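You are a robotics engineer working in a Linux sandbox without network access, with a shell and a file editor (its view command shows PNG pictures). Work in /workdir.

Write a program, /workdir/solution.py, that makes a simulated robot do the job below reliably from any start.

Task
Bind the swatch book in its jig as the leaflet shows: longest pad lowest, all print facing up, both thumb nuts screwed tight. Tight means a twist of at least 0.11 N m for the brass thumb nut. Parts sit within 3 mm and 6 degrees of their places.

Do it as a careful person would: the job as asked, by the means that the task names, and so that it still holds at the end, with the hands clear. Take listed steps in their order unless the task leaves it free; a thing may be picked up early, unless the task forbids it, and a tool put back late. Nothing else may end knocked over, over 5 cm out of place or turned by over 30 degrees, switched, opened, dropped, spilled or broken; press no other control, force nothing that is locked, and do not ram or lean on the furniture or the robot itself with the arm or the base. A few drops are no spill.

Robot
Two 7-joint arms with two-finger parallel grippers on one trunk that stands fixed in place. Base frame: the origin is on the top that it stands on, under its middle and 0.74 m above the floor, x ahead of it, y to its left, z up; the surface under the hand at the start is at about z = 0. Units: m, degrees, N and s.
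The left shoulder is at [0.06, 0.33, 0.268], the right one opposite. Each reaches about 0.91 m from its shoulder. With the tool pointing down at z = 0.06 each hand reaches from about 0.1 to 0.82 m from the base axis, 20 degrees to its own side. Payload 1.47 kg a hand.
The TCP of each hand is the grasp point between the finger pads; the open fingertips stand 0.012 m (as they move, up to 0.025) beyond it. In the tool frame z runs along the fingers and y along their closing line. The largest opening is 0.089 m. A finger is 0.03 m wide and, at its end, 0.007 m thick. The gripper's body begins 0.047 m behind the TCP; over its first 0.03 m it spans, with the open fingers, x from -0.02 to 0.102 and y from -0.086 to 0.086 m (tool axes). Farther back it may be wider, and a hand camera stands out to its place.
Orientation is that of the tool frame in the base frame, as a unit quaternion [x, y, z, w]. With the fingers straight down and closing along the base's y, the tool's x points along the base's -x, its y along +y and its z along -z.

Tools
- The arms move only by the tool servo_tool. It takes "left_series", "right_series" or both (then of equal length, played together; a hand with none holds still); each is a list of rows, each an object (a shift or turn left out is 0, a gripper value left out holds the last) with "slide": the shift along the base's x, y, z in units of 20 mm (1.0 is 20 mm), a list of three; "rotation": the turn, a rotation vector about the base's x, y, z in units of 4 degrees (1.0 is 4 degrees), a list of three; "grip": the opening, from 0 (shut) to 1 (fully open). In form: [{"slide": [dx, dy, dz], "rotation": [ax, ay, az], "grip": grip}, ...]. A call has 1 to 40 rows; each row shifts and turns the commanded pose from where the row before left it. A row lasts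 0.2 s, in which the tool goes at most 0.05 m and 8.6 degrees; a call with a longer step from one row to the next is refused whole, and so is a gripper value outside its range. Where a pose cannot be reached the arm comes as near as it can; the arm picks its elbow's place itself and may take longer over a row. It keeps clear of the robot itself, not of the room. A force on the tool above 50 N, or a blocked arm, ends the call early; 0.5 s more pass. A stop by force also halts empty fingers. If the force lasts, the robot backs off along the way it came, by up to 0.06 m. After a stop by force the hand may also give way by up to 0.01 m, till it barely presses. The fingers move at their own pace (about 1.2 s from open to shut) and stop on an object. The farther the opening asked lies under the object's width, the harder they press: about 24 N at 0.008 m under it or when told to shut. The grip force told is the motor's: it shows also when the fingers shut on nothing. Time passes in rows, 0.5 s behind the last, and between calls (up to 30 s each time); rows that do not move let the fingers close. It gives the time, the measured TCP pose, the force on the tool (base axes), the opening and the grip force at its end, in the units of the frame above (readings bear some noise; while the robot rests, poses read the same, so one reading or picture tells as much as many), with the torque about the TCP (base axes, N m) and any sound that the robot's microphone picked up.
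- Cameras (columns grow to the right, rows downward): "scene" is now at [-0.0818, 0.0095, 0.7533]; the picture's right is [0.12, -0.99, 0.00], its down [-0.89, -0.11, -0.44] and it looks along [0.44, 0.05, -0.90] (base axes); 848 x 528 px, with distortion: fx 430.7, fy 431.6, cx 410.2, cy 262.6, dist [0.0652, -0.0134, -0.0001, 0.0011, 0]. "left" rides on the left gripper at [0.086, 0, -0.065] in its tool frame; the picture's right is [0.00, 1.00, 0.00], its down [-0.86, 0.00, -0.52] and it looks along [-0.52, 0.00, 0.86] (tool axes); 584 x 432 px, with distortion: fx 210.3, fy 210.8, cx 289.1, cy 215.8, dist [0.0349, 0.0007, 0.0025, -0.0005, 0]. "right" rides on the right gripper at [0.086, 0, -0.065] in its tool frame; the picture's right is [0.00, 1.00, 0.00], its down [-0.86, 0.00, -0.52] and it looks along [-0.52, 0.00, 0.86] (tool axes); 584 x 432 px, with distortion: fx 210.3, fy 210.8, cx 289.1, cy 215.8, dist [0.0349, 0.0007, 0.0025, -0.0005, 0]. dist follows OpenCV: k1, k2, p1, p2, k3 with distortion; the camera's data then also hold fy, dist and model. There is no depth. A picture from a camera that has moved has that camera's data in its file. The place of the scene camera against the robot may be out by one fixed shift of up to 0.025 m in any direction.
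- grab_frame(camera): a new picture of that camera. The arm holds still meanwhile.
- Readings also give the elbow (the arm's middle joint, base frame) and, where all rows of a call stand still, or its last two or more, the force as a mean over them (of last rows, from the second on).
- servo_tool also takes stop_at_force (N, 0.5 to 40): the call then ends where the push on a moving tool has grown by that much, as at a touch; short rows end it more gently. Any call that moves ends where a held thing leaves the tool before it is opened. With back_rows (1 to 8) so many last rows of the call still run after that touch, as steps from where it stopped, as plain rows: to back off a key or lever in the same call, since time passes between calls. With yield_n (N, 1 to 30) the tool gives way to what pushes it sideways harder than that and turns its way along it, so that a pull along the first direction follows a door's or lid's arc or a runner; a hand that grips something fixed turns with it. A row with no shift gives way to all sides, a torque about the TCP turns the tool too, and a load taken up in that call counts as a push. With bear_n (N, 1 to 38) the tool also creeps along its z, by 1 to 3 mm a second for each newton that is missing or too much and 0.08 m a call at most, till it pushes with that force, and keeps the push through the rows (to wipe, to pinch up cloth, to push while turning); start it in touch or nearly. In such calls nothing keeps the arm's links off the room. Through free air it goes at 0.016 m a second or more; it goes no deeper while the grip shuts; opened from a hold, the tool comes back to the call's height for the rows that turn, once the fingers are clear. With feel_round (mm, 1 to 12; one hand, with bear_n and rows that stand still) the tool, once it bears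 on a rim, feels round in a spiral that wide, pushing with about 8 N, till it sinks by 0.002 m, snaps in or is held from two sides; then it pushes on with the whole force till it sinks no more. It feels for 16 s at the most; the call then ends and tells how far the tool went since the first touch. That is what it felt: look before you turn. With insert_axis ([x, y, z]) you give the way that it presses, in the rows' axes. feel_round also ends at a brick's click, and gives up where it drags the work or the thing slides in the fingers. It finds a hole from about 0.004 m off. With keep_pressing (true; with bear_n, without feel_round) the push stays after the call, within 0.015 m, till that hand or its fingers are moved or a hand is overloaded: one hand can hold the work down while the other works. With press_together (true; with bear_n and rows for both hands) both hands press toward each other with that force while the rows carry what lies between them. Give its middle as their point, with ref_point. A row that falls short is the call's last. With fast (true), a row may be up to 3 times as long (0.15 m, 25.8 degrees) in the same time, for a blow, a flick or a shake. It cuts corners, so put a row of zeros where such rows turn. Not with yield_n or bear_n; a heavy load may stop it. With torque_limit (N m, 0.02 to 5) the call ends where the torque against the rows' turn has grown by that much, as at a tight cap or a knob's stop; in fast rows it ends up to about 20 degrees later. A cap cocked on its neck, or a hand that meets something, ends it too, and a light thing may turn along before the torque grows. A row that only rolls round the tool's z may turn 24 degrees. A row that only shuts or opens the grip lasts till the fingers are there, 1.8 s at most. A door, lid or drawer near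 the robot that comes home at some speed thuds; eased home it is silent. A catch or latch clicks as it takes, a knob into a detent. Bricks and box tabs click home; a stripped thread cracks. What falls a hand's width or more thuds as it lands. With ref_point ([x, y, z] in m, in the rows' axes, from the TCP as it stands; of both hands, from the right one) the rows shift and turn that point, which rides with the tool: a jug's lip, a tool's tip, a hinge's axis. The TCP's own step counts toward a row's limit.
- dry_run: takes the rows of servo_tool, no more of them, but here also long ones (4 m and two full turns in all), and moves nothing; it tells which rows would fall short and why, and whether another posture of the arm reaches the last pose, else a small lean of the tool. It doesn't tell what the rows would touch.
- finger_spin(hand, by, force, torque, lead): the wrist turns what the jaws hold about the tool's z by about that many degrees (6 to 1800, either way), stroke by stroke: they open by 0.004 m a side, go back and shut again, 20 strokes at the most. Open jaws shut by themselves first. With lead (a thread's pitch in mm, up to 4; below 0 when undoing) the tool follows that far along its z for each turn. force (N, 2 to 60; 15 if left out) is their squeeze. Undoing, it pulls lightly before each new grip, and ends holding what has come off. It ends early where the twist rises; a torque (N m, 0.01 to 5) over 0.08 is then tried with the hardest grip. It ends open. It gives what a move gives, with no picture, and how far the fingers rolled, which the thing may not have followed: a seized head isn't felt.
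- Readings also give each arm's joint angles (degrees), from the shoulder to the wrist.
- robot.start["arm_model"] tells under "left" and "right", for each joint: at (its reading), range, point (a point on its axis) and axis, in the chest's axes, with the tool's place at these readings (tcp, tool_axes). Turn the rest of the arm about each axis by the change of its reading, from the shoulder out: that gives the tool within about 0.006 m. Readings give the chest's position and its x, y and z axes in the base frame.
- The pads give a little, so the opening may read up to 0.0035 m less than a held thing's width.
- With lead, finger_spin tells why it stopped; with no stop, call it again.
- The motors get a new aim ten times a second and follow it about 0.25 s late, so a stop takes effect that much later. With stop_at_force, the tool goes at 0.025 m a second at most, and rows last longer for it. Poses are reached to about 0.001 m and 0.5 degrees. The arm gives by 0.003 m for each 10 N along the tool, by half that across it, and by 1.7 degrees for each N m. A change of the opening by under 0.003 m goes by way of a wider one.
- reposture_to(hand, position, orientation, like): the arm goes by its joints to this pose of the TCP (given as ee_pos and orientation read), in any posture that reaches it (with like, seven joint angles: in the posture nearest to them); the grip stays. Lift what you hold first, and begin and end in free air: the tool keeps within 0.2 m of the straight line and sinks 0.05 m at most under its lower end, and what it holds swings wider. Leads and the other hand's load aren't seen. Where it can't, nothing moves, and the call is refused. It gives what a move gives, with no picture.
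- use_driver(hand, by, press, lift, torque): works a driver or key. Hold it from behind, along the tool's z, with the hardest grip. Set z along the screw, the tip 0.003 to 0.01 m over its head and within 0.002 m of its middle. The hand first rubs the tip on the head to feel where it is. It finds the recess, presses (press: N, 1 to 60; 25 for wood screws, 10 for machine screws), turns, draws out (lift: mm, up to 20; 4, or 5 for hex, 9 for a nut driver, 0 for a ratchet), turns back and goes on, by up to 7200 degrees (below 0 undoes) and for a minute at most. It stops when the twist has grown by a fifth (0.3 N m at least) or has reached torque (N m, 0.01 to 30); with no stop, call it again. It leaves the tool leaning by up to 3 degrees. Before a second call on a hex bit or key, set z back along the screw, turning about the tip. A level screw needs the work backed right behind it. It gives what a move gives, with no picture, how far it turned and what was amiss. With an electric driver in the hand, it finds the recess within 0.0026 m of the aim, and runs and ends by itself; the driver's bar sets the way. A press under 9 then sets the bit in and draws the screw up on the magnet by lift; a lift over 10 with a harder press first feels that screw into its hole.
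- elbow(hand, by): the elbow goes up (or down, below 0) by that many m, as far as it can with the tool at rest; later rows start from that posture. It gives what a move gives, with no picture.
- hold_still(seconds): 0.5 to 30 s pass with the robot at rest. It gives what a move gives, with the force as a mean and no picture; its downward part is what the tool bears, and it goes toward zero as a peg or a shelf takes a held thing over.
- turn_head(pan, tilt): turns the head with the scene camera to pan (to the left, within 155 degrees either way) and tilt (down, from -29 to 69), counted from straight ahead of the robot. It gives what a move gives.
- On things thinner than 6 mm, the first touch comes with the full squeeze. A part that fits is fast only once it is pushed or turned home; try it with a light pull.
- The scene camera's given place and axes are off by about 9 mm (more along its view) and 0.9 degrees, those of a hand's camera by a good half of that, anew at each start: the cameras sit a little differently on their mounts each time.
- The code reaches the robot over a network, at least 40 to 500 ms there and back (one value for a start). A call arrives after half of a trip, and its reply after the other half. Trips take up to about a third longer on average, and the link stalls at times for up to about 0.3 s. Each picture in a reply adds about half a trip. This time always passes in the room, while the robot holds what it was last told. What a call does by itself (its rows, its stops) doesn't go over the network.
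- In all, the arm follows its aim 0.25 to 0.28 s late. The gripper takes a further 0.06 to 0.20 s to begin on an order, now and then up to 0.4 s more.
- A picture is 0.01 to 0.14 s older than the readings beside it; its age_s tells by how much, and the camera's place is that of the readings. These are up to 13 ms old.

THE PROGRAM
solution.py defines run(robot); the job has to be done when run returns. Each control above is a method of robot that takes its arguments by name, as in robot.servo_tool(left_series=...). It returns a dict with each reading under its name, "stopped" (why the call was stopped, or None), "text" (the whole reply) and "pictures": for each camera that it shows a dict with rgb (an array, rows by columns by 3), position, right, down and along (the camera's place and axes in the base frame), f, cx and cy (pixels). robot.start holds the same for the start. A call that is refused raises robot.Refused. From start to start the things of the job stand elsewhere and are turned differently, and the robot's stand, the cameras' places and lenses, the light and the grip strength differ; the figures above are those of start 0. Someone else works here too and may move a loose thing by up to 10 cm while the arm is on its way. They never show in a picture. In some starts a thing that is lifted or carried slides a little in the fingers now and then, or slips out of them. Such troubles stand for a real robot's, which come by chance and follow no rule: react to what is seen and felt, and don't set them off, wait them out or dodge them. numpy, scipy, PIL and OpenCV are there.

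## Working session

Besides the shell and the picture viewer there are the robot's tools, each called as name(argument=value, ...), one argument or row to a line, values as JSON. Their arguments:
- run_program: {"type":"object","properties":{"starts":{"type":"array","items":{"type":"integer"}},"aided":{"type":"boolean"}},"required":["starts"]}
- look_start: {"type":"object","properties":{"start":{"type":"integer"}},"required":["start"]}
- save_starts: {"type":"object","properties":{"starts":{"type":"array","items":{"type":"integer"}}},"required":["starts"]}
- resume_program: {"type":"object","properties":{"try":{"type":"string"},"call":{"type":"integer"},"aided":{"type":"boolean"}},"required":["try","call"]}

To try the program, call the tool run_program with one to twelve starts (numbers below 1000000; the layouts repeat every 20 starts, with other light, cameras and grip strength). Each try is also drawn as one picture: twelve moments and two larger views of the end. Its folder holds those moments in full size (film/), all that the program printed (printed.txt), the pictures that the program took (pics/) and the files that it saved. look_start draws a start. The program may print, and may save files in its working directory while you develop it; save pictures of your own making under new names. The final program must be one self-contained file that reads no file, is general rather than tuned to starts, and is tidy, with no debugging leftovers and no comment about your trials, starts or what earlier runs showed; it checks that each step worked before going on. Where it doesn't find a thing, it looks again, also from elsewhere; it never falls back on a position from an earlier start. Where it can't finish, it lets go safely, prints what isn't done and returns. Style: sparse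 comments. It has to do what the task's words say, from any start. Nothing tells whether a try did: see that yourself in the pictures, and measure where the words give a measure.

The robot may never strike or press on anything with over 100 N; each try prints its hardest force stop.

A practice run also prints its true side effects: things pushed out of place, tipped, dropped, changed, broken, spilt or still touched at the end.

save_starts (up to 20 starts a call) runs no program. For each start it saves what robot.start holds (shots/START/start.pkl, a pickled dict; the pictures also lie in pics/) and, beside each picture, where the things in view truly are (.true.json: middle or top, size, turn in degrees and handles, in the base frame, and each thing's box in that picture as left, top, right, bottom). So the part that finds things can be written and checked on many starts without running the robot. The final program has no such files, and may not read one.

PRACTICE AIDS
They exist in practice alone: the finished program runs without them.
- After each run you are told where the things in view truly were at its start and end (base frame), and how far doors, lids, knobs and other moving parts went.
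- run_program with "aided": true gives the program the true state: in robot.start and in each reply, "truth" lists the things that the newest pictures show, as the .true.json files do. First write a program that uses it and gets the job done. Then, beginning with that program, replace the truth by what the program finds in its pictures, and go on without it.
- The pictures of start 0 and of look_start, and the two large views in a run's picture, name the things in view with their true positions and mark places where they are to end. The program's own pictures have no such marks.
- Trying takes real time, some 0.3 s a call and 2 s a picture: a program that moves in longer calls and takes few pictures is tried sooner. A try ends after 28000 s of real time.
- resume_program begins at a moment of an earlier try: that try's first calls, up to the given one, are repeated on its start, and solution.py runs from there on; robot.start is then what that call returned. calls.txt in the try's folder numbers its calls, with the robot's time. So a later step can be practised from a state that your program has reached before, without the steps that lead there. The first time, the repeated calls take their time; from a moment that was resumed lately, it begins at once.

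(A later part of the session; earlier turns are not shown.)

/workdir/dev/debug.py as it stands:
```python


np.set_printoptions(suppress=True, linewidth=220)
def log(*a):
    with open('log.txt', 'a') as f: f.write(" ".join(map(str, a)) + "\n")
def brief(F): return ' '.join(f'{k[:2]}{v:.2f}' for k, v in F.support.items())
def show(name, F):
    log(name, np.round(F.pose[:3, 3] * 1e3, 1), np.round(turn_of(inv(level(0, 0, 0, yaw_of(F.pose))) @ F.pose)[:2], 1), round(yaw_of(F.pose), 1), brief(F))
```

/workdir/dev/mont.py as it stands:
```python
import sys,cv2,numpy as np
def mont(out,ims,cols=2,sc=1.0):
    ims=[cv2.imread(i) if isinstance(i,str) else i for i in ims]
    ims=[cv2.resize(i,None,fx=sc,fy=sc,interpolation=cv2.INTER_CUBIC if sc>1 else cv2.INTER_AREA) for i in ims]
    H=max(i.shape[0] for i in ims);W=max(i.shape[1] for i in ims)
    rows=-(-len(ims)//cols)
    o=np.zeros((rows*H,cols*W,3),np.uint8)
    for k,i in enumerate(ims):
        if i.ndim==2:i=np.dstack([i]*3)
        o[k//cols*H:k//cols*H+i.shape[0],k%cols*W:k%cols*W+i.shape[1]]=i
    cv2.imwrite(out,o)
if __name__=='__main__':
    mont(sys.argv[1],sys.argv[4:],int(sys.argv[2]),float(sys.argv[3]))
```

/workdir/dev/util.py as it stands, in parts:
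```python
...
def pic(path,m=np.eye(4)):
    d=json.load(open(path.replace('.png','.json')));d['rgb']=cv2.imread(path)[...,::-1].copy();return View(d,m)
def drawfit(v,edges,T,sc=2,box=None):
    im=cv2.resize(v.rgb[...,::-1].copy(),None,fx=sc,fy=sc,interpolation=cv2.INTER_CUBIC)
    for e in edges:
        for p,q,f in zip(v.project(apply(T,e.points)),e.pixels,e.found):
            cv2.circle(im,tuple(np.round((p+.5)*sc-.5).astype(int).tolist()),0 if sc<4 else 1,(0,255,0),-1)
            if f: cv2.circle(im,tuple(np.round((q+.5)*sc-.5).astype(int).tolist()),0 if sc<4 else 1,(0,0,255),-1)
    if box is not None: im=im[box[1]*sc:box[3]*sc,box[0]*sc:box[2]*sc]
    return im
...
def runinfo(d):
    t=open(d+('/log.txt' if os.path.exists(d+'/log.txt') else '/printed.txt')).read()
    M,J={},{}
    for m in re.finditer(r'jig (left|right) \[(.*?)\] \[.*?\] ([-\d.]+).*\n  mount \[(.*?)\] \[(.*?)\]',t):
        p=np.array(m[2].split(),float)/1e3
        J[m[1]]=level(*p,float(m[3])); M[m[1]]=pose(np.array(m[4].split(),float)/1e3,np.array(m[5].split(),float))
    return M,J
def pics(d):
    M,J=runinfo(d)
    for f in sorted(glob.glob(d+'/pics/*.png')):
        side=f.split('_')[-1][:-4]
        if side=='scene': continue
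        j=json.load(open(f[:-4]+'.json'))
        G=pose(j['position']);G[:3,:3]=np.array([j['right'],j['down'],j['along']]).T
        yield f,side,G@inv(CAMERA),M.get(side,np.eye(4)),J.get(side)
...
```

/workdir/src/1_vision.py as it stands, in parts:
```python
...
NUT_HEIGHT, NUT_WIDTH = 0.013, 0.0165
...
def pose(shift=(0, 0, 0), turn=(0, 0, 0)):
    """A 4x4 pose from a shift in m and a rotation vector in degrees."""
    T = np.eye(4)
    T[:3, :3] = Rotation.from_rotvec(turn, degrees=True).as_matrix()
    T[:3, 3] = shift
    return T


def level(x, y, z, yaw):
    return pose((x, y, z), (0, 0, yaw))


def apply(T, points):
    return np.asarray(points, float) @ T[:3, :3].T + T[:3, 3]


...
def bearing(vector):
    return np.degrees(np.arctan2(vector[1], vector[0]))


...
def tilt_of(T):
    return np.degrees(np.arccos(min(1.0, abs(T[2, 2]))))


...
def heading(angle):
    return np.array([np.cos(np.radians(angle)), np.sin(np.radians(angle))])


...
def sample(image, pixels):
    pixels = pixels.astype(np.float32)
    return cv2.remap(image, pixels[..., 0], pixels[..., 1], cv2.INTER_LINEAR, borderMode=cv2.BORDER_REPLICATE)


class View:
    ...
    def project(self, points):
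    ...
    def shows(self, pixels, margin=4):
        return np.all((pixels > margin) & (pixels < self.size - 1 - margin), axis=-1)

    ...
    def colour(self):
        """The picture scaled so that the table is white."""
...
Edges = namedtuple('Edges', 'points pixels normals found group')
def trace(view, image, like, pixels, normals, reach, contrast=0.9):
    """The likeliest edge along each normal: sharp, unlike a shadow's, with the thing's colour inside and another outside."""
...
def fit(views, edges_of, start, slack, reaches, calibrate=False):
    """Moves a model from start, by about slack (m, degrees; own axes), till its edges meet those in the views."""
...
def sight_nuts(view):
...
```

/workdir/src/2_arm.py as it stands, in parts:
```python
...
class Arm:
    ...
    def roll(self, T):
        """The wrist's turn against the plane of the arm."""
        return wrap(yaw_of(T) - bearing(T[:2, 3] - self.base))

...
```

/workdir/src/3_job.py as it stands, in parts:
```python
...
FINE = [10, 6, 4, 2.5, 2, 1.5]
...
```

run_program(
  starts=[0],
  aided=true,
)

```text
start 0: the program ran to its end; ended at 237 s after 146 calls; force stops 0; side effects: none; picture: runs/026_start0/film.png
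truly, at the start (base frame, m): purple card pad middle [0.244, -0.213, 0.014], turned -71.0 degrees; blue card pad middle [0.421, 0.391, 0.014], turned -99.0 degrees; green card pad middle [0.244, 0.421, 0.014], turned -99.0 degrees; yellow card pad middle [0.329, -0.184, 0.014], turned -71.0 degrees; orange card pad middle [0.332, 0.406, 0.014], turned -99.0 degrees; pink card pad middle [0.159, -0.243, 0.014], turned -71.0 degrees; front cover middle [0.428, 0.129, 0.014], turned -90.0 degrees; brass thumb nut middle [0.304, 0.303, 0.007], turned -125.0 degrees; brass thumb nut middle [0.464, -0.026, 0.007], turned -40.0 degrees; card rest middle [0.332, 0.406, 0.006], turned -99.0 degrees; leaflet middle [0.663, 0.054, 0.133], turned -87.0 degrees; cover board carton middle [0.7, 0.51, 0.045], turned -88.0 degrees; cover rest middle [0.428, 0.129, 0.006], turned -90.0 degrees; back cover middle [0.31, 0.07, 0.028], turned -90.0 degrees
truly, at the end (base frame, m): purple card pad middle [0.244, -0.213, 0.014], turned -71.0 degrees; blue card pad middle [0.421, 0.391, 0.014], turned -99.0 degrees; green card pad middle [0.244, 0.421, 0.014], turned -99.0 degrees; yellow card pad middle [0.328, -0.186, 0.014], turned -70.0 degrees; orange card pad middle [0.332, 0.406, 0.014], turned -99.0 degrees; pink card pad middle [0.159, -0.243, 0.014], turned -71.0 degrees; front cover middle [0.428, 0.129, 0.014], turned -90.0 degrees; brass thumb nut middle [0.304, 0.303, 0.007], turned -125.0 degrees; brass thumb nut middle [0.39, -0.087, 0.007], turned -138.0 degrees; back cover middle [0.31, 0.07, 0.028], turned -90.0 degrees; card rest middle [0.244, -0.213, 0.006], turned -71.0 degrees; cover rest middle [0.428, 0.129, 0.006], turned -90.0 degrees; leaflet middle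 [0.663, 0.054, 0.133], turned -87.0 degrees; binding post carton middle [0.68, -0.36, 0.025], turned -95.0 degrees; card rest middle [0.332, 0.406, 0.006], turned -99.0 degrees
{'name': 'brass thumb nut', 'centre': [0.464, -0.026, 0.007], 'size': [0.017, 0.016, 0.013], 'yaw': -40.0, 'tilt': 0, 'foot_top_z': [0.0, 0.013]}
gap 0.0169
reach True
stopped in row 5 (right hand): the force on the tool changed by as much as was asked; the commanded pose now lies on the row's line, as far along as the tool got [ 0.3 -0.1  1.3] [ 0.7 -0.4  6.7] [-24.1, 68.7, 38.3, 162.5, -20.7, -82.2, -55.5]
{'name': 'brass thumb nut', 'centre': [0.394, -0.091, 0.008], 'size': [0.017, 0.016, 0.013], 'yaw': -45.0, 'tilt': 90, 'foot_top_z': [-0.002, 0.019]}
gap 0.0168
reach True
stopped in row 5 (right hand): the force on the tool changed by as much as was asked; the commanded pose now lies on the row's line, as far along as the tool got [-0.8  0.1 -0.3] [0.4 0.1 6.6] [-27.7, 71.3, 40.9, 162.9, -19.9, -80.8, -60.0]
{'name': 'brass thumb nut', 'centre': [0.39, -0.087, 0.007], 'size': [0.017, 0.016, 0.013], 'yaw': 12.0, 'tilt': 180, 'foot_top_z': [0.0, 0.013]}
gap 0.0161
reach True
stopped in row 5 (right hand): the force on the tool changed by as much as was asked; the commanded pose now lies on the row's line, as far along as the tool got [ 0.4 -1.1  0.1] [0.1 0.9 5.9] [-27.1, 71.0, 41.0, 162.9, -19.1, -81.1, -59.6]
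{'name': 'brass thumb nut', 'centre': [0.39, -0.086, 0.008], 'size': [0.017, 0.016, 0.013], 'yaw': -46.0, 'tilt': 90, 'foot_top_z': [-0.002, 0.019]}
gap 0.0169
reach True
stopped in row 5 (right hand): the force on the tool changed by as much as was asked; the commanded pose now lies on the row's line, as far along as the tool got [-0.8 -0.9  4.6] [0.3 0.  6.7] [-27.2, 70.9, 40.4, 162.8, -20.2, -81.0, -59.1]
```

```bash
cd /workdir; ls runs/026_start0/pics | grep -v json | tr '\n' ' '; cat > dev/crops.py <<'E'
import sys; sys.path.insert(0,'/workdir/dev')
from util import *
d='runs/026_start0'
fs=[f for f,side,tool,m,J in pics(d) if side=='right'][-36:]
M,_=runinfo(d)
cs=[(0.464,-0.026,0.007),(0.394,-0.091,0.008),(0.39,-0.087,0.007),(0.39,-0.086,0.008)]
rows=[]
for n in range(4):
    row=[]
    for f in fs[n*9+2:n*9+8]:
        v=pic(f,M['right']); p=v.project(np.array(cs[n])).round().astype(int)
        im=cv2.copyMakeBorder(v.rgb[...,::-1],40,40,40,40,cv2.BORDER_REPLICATE)[p[1]+10:p[1]+70,p[0]+10:p[0]+70]
        row.append(cv2.resize(im,(200,200),interpolation=cv2.INTER_CUBIC))
    rows.append(np.hstack(row))
cv2.imwrite('v/a.png',np.vstack(rows))
sc=sorted(glob.glob(d+'/pics/*scene.png'))
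cv2.imwrite('v/b.png',cv2.imread(sc[-1]))
E
python3 dev/crops.py
```

```text
000_left.png 000_right.png 000_scene.png 006_scene.png 009_left.png 014_right.png 017_right.png 019_right.png 022_right.png 024_right.png 027_right.png 029_right.png 036_left.png 039_left.png 041_left.png 044_left.png 046_left.png 053_right.png 054_right.png 056_right.png 059_right.png 061_right.png 064_right.png 066_right.png 070_right.png 077_right.png 079_scene.png 087_right.png 088_right.png 090_right.png 092_right.png 095_right.png 097_right.png 100_right.png 103_right.png 109_right.png 111_scene.png 118_right.png 119_right.png 121_right.png 123_right.png 126_right.png 128_right.png 130_right.png 134_right.png 140_right.png 142_scene.png 149_right.png 150_right.png 152_right.png 154_right.png 156_right.png 159_right.png 161_right.png 164_right.png 170_right.png 172_scene.png 
```

View /workdir/v/a.png

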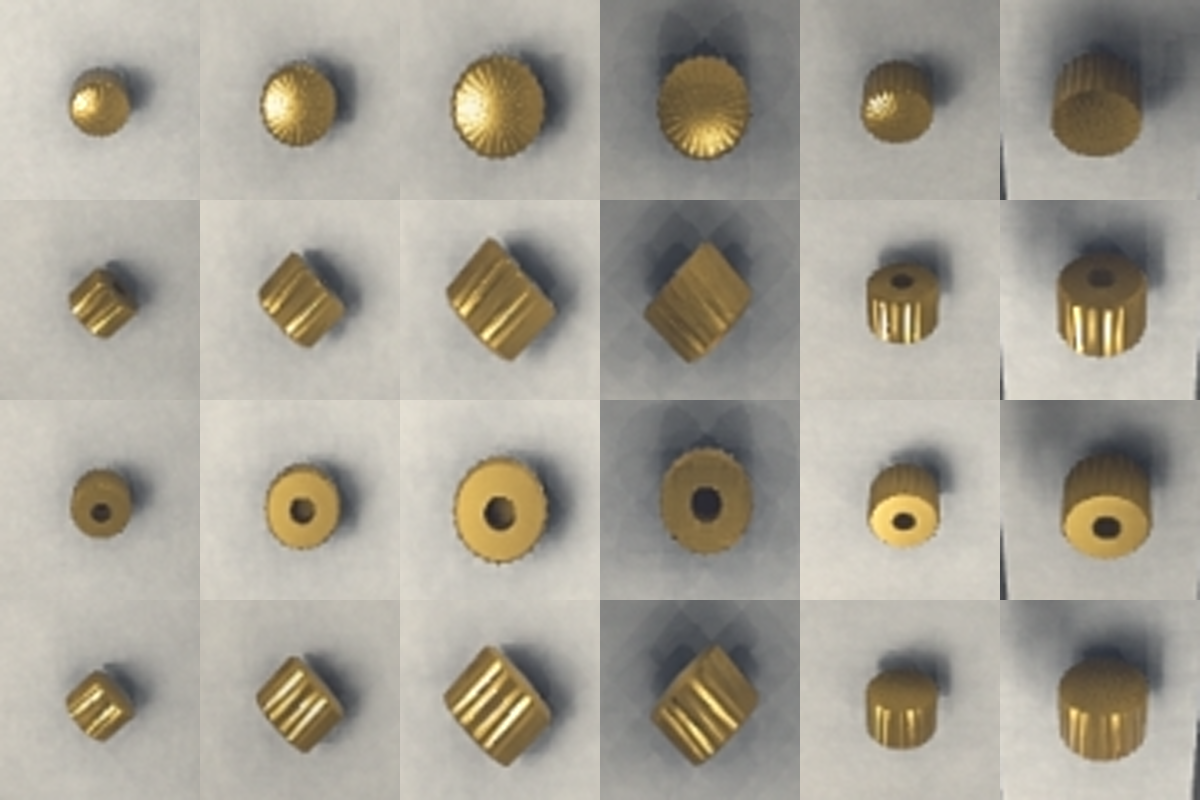

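View /workdir/v/b.png

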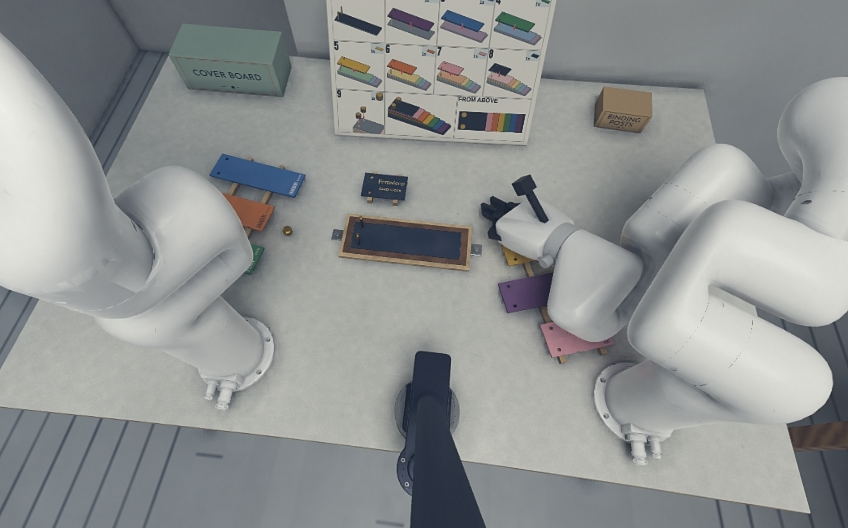

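```bash
cd /workdir; cat > dev/n2.py <<'E'
import sys; sys.path.insert(0,'/workdir/dev')
from util import *
PROF=[(0.0082, -0.0065), (0.0082, 0.0057), (0.0074, 0.0065)]
def edges_all(view,T,reach,foot_too=True):
    solid = np.array([[*(radius * heading(a)), z] for radius, z in PROF for a in range(0, 360, 12)])
    flat = view.project(apply(T, solid))
    if not view.shows(flat).all(): return []
    hull = cv2.convexHull(flat.astype(np.float32), returnPoints=False).ravel()
    foot = (solid[:, 2] == solid[:, 2].min()) & (not foot_too)
    points, normals = [], []
    for i, j in zip(hull, np.roll(hull, -1)):
        length = np.linalg.norm(flat[j] - flat[i])
        if length < 0.05 or foot[i] and foot[j]: continue
        normal = (flat[j] - flat[i])[::-1] * [1, -1] / length
        count = max(1, int(length / 1.5))
        for share in (np.arange(count) + 0.5) / count:
            points.append(solid[i] + share * (solid[j] - solid[i])); normals.append(normal * np.sign(normal @ (flat[i] - flat.mean(0))))
    points, normals = np.array(points), np.array(normals)
    measured, found = trace(view, view.gold, view.brass, view.project(apply(T, points)), normals, reach)
    return [Edges(points, measured, normals, found, 'nut')]
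def hole(view,T):
    end = np.sign(apply(inv(T), view.camera[:3, 3])[2]) * NUT_HEIGHT / 2
    rings = np.array([[[*(radius * heading(a)), end] for a in range(0, 360, 30)] for radius in (0.001, 0.0053)])
    out=[]
    for im in (view.colour[...,0].copy(),view.gold):
        i,o=sample(im, view.project(apply(T, rings))); out.append(np.median(i)/np.percentile(o,25))
    e=apply(inv(T), view.camera[:3, 3]); return np.round(out+[abs(e[2])/np.linalg.norm(e)],2)
def test(views,c,others=()):
    res=[]
    for yaw,tilt in [(0,0),(0,90),(45,90),(90,90),(135,90)]:
        s=level(*c,yaw)@pose(turn=(0,tilt,0))
        F=fit(views,edges_all,s,[0.003]*3+([20,3,0.01] if tilt else [3,3,0.01]),FINE[2:])
        res.append(F); a=F.pose[:3,2]
        print('  ',yaw,tilt,np.round((F.pose[:3,3]-c)*1e3,1),'axis',round(bearing(a)),round(tilt_of(F.pose)),brief(F))
    T=max(res,key=lambda F:F.support['nut']).pose
    print('  hole',[hole(v,T).tolist() for v in others])
if __name__=='__main__':
    d='runs/026_start0'
    fs=[f for f,side,tool,m,J in pics(d) if side=='right'][-36:]
    M,_=runinfo(d)
    cs=np.array([(0.464,-0.026,0.0065),(0.394,-0.091,0.008),(0.39,-0.087,0.0065),(0.39,-0.086,0.008)])
    for n in range(4):
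        V=[pic(f,M['right']) for f in fs[n*9+2:n*9+8]]
        print(n); test(V[:2],cs[n],V)
        for v in V[:2]: print([(round(s.score,2),s.xy) for s in sight_nuts(v)][:2])
    d='runs/025_start15'; M,_=runinfo(d)
    V=[pic(d+f'/pics/{n}_left.png',M['left']) for n in (346,348,344,352)]
    test(V[:2],np.array([.197,.182,.008]),V)
E
python3 dev/n2.py
```

```text
0
   0 0 [-0.7 -1.1 -0.5] axis 88 3 nu0.78
   0 90 [-0.4 -1.2  1.9] axis 1 90 nu0.38
   45 90 [-0.7 -1.3  1.2] axis 40 89 nu0.46
   90 90 [-0.9 -1.8 -0.9] axis 87 90 nu0.41
   135 90 [-0.8 -1.5  0.8] axis 130 90 nu0.56
  hole [[1.15, 1.3, 0.93], [1.38, 1.58, 1.0], [1.34, 1.58, 1.0], [1.01, 1.02, 0.99], [1.09, 1.17, 0.82], [1.08, 1.14, 0.78]]
[(np.float32(0.86), array([ 0.46, -0.03])), (0.82, array([0.62, 0.05]))]
[(0.84, array([ 0.46, -0.03])), (np.float32(0.54), array([ 0.65, -0.02]))]
1
   0 0 [0.1 0.4 0.9] axis 21 2 nu0.59
   0 90 [-0.9 -0.2 -0.5] axis -4 90 nu0.23
   45 90 [-0.1 -0.8 -1.4] axis 44 86 nu0.73
   90 90 [-0.3 -0.1 -0.6] axis 115 89 nu0.58
   135 90 [-0.1 -0.5 -1. ] axis 121 88 nu0.53
  hole [[0.82, 1.46, 0.24], [0.95, 1.2, 0.05], [0.98, 1.21, 0.02], [1.22, 1.48, 0.01], [0.8, 0.87, 0.56], [0.92, 0.89, 0.61]]
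[(np.float32(0.78), array([ 0.39, -0.09]))]
[(np.float32(0.59), array([ 0.39, -0.09]))]
2
   0 0 [-0.1 -1.4  0.4] axis 85 3 nu1.00
   0 90 [-0.  -1.7  0.3] axis -1 90 nu0.39
   45 90 [-0.1 -1.2  0.1] axis 47 88 nu0.50
   90 90 [-0.1 -1.6 -0.6] axis 91 88 nu0.60
   135 90 [-0.3 -1.6 -0.5] axis 132 88 nu0.52
  hole [[0.52, 0.27, 0.93], [0.44, 0.26, 0.99], [0.4, 0.16, 1.0], [0.38, -0.19, 0.99], [0.31, 0.25, 0.81], [0.31, 0.15, 0.78]]
[(np.float32(0.8), array([ 0.39, -0.09]))]
[(0.99, array([ 0.39, -0.09]))]
3
   0 0 [-1.1 -1.5 -0.9] axis 9 2 nu0.47
   0 90 [-0.2 -1.3  1.7] axis -11 89 nu0.31
   45 90 [-0.6 -0.9  1. ] axis 45 87 nu0.83
   90 90 [-0.5 -1.2 -0.7] axis 101 89 nu0.31
   135 90 [-1.3 -1.8 -0.7] axis 129 88 nu0.51
  hole [[1.05, 2.1, 0.25], [1.04, 1.14, 0.06], [1.13, 1.12, 0.03], [1.24, 1.64, 0.03], [1.24, 1.75, 0.58], [1.23, 2.01, 0.63]]
[(np.float32(0.72), array([ 0.39, -0.09]))]
[(np.float32(0.64), array([ 0.39, -0.09]))]
   0 0 [-1.2  1.8  0. ] axis -30 0 nu0.56
   0 90 [-0.8  1.8  0.5] axis 14 87 nu0.96
   45 90 [-0.7  1.9  0.7] axis 15 87 nu0.92
   90 90 [-0.7  1.9 -0.7] axis 88 88 nu0.53
   135 90 [-0.8  2.   0.5] axis 123 89 nu0.52
  hole [[1.01, 1.21, 0.07], [1.02, 1.43, 0.01], [1.05, 1.73, 0.28], [1.01, 1.12, 0.05]]
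```

```bash
cd /workdir; cat > dev/n3.py <<'E'
from n2 import *
d='runs/026_start0'
fs=[f for f,side,tool,m,J in pics(d) if side=='right'][-36:]
M,_=runinfo(d)
cs=np.array([(0.464,-0.026,0.0065),(0.394,-0.091,0.008),(0.39,-0.087,0.0065),(0.39,-0.086,0.008)])
rows=[]
for n in range(4):
    V=[pic(f,M['right']) for f in fs[n*9+2:n*9+8]]
    print(n); test([V[2],V[4]],cs[n],[V[2],V[4]])
    s=level(*cs[n],45)@pose(turn=(0,[0,-90,180,90][n],0))
    row=[]
    for v in V:
        F=fit([v],edges_all,s,[0.002]*3+[1,1,0.01],FINE[2:]); print(brief(F),hole(v,F.pose),end=' | ')
        p=v.project(cs[n]).round().astype(int)
        row.append(drawfit(v,edges_all(v,F.pose,1.5),F.pose,5,(p[0]-20,p[1]-20,p[0]+20,p[1]+20)))
    print(); rows.append(np.hstack(row))
cv2.imwrite('v/a.png',np.vstack(rows))
E
cd dev; sed -i 's#^d=.runs#import os; os.chdir("/workdir")\nd='"'"'runs#' n3.py; python3 n3.py
```

```text
0
   0 0 [-0.8 -0.9  0.5] axis 74 2 nu0.95
   0 90 [-0.2 -1.2  0.9] axis 3 90 nu0.39
   45 90 [-0.5 -0.6  0.3] axis 50 90 nu0.41
   90 90 [-0.9 -0.5  0.2] axis 93 89 nu0.51
   135 90 [-1.  -1.4 -0.9] axis 132 89 nu0.45
  hole [[1.35, 1.6, 1.0], [1.07, 1.17, 0.81]]
nu0.64 [1.12 1.25 0.91] | nu0.84 [1.37 1.58 0.99] | nu1.00 [1.39 1.68 0.99] | nu0.98 [1.04 1.09 1.  ] | nu0.95 [1.06 1.2  0.79] | nu0.90 [1.06 1.11 0.75] | 
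1
   0 0 [0.2 0.2 1.4] axis -29 2 nu0.58
   0 90 [-1.  -0.6 -1.4] axis -4 90 nu0.30
   45 90 [-0.2 -0.3  0.2] axis 45 89 nu0.83
   90 90 [-0.5 -0.3 -0. ] axis 103 89 nu0.30
   135 90 [0.8 1.3 3.2] axis 133 83 nu0.57
  hole [[0.93, 1.33, 0.07], [0.66, 0.43, 0.6]]
nu0.81 [0.83 1.96 0.3 ] | nu0.77 [0.97 1.53 0.11] | nu0.75 [0.95 1.22 0.07] | nu0.68 [1.06 1.52 0.06] | nu0.98 [0.64 0.42 0.61] | nu0.88 [0.78 0.4  0.66] | 
2
   0 0 [-0.1 -1.1  1.3] axis 101 1 nu1.00
   0 90 [-1.5 -1.7 -1.4] axis 1 90 nu0.43
   45 90 [ 0.1 -0.9  0.9] axis 45 89 nu0.64
   90 90 [-0.2 -0.4  1.3] axis 89 89 nu0.43
   135 90 [-0.6 -1.   0.5] axis 137 90 nu0.39
  hole [[0.4, 0.15, 1.0], [0.32, 0.28, 0.8]]
nu1.00 [0.52 0.27 0.91] | nu0.97 [0.44 0.26 0.99] | nu1.00 [0.4  0.16 0.99] | nu1.00 [ 0.39 -0.22  1.  ] | nu1.00 [0.31 0.25 0.79] | nu0.98 [0.31 0.13 0.76] | 
3
   0 0 [-0.9 -1.1  0.4] axis -31 3 nu0.59
   0 90 [ 1.5 -0.4  3.6] axis -8 90 nu0.38
   45 90 [-0.5 -0.9  0.6] axis 45 88 nu0.90
   90 90 [-0.3  0.7  2.7] axis 93 89 nu0.31
   135 90 [0.3 0.8 3.4] axis 131 83 nu0.59
  hole [[1.13, 1.12, 0.05], [1.24, 1.92, 0.6]]
nu0.77 [1.07 2.11 0.3 ] | nu0.87 [1.08 1.34 0.11] | nu0.76 [1.12 1.19 0.07] | nu0.72 [1.21 1.81 0.06] | nu1.00 [1.25 1.94 0.62] | nu1.00 [1.27 2.38 0.66] | 
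```

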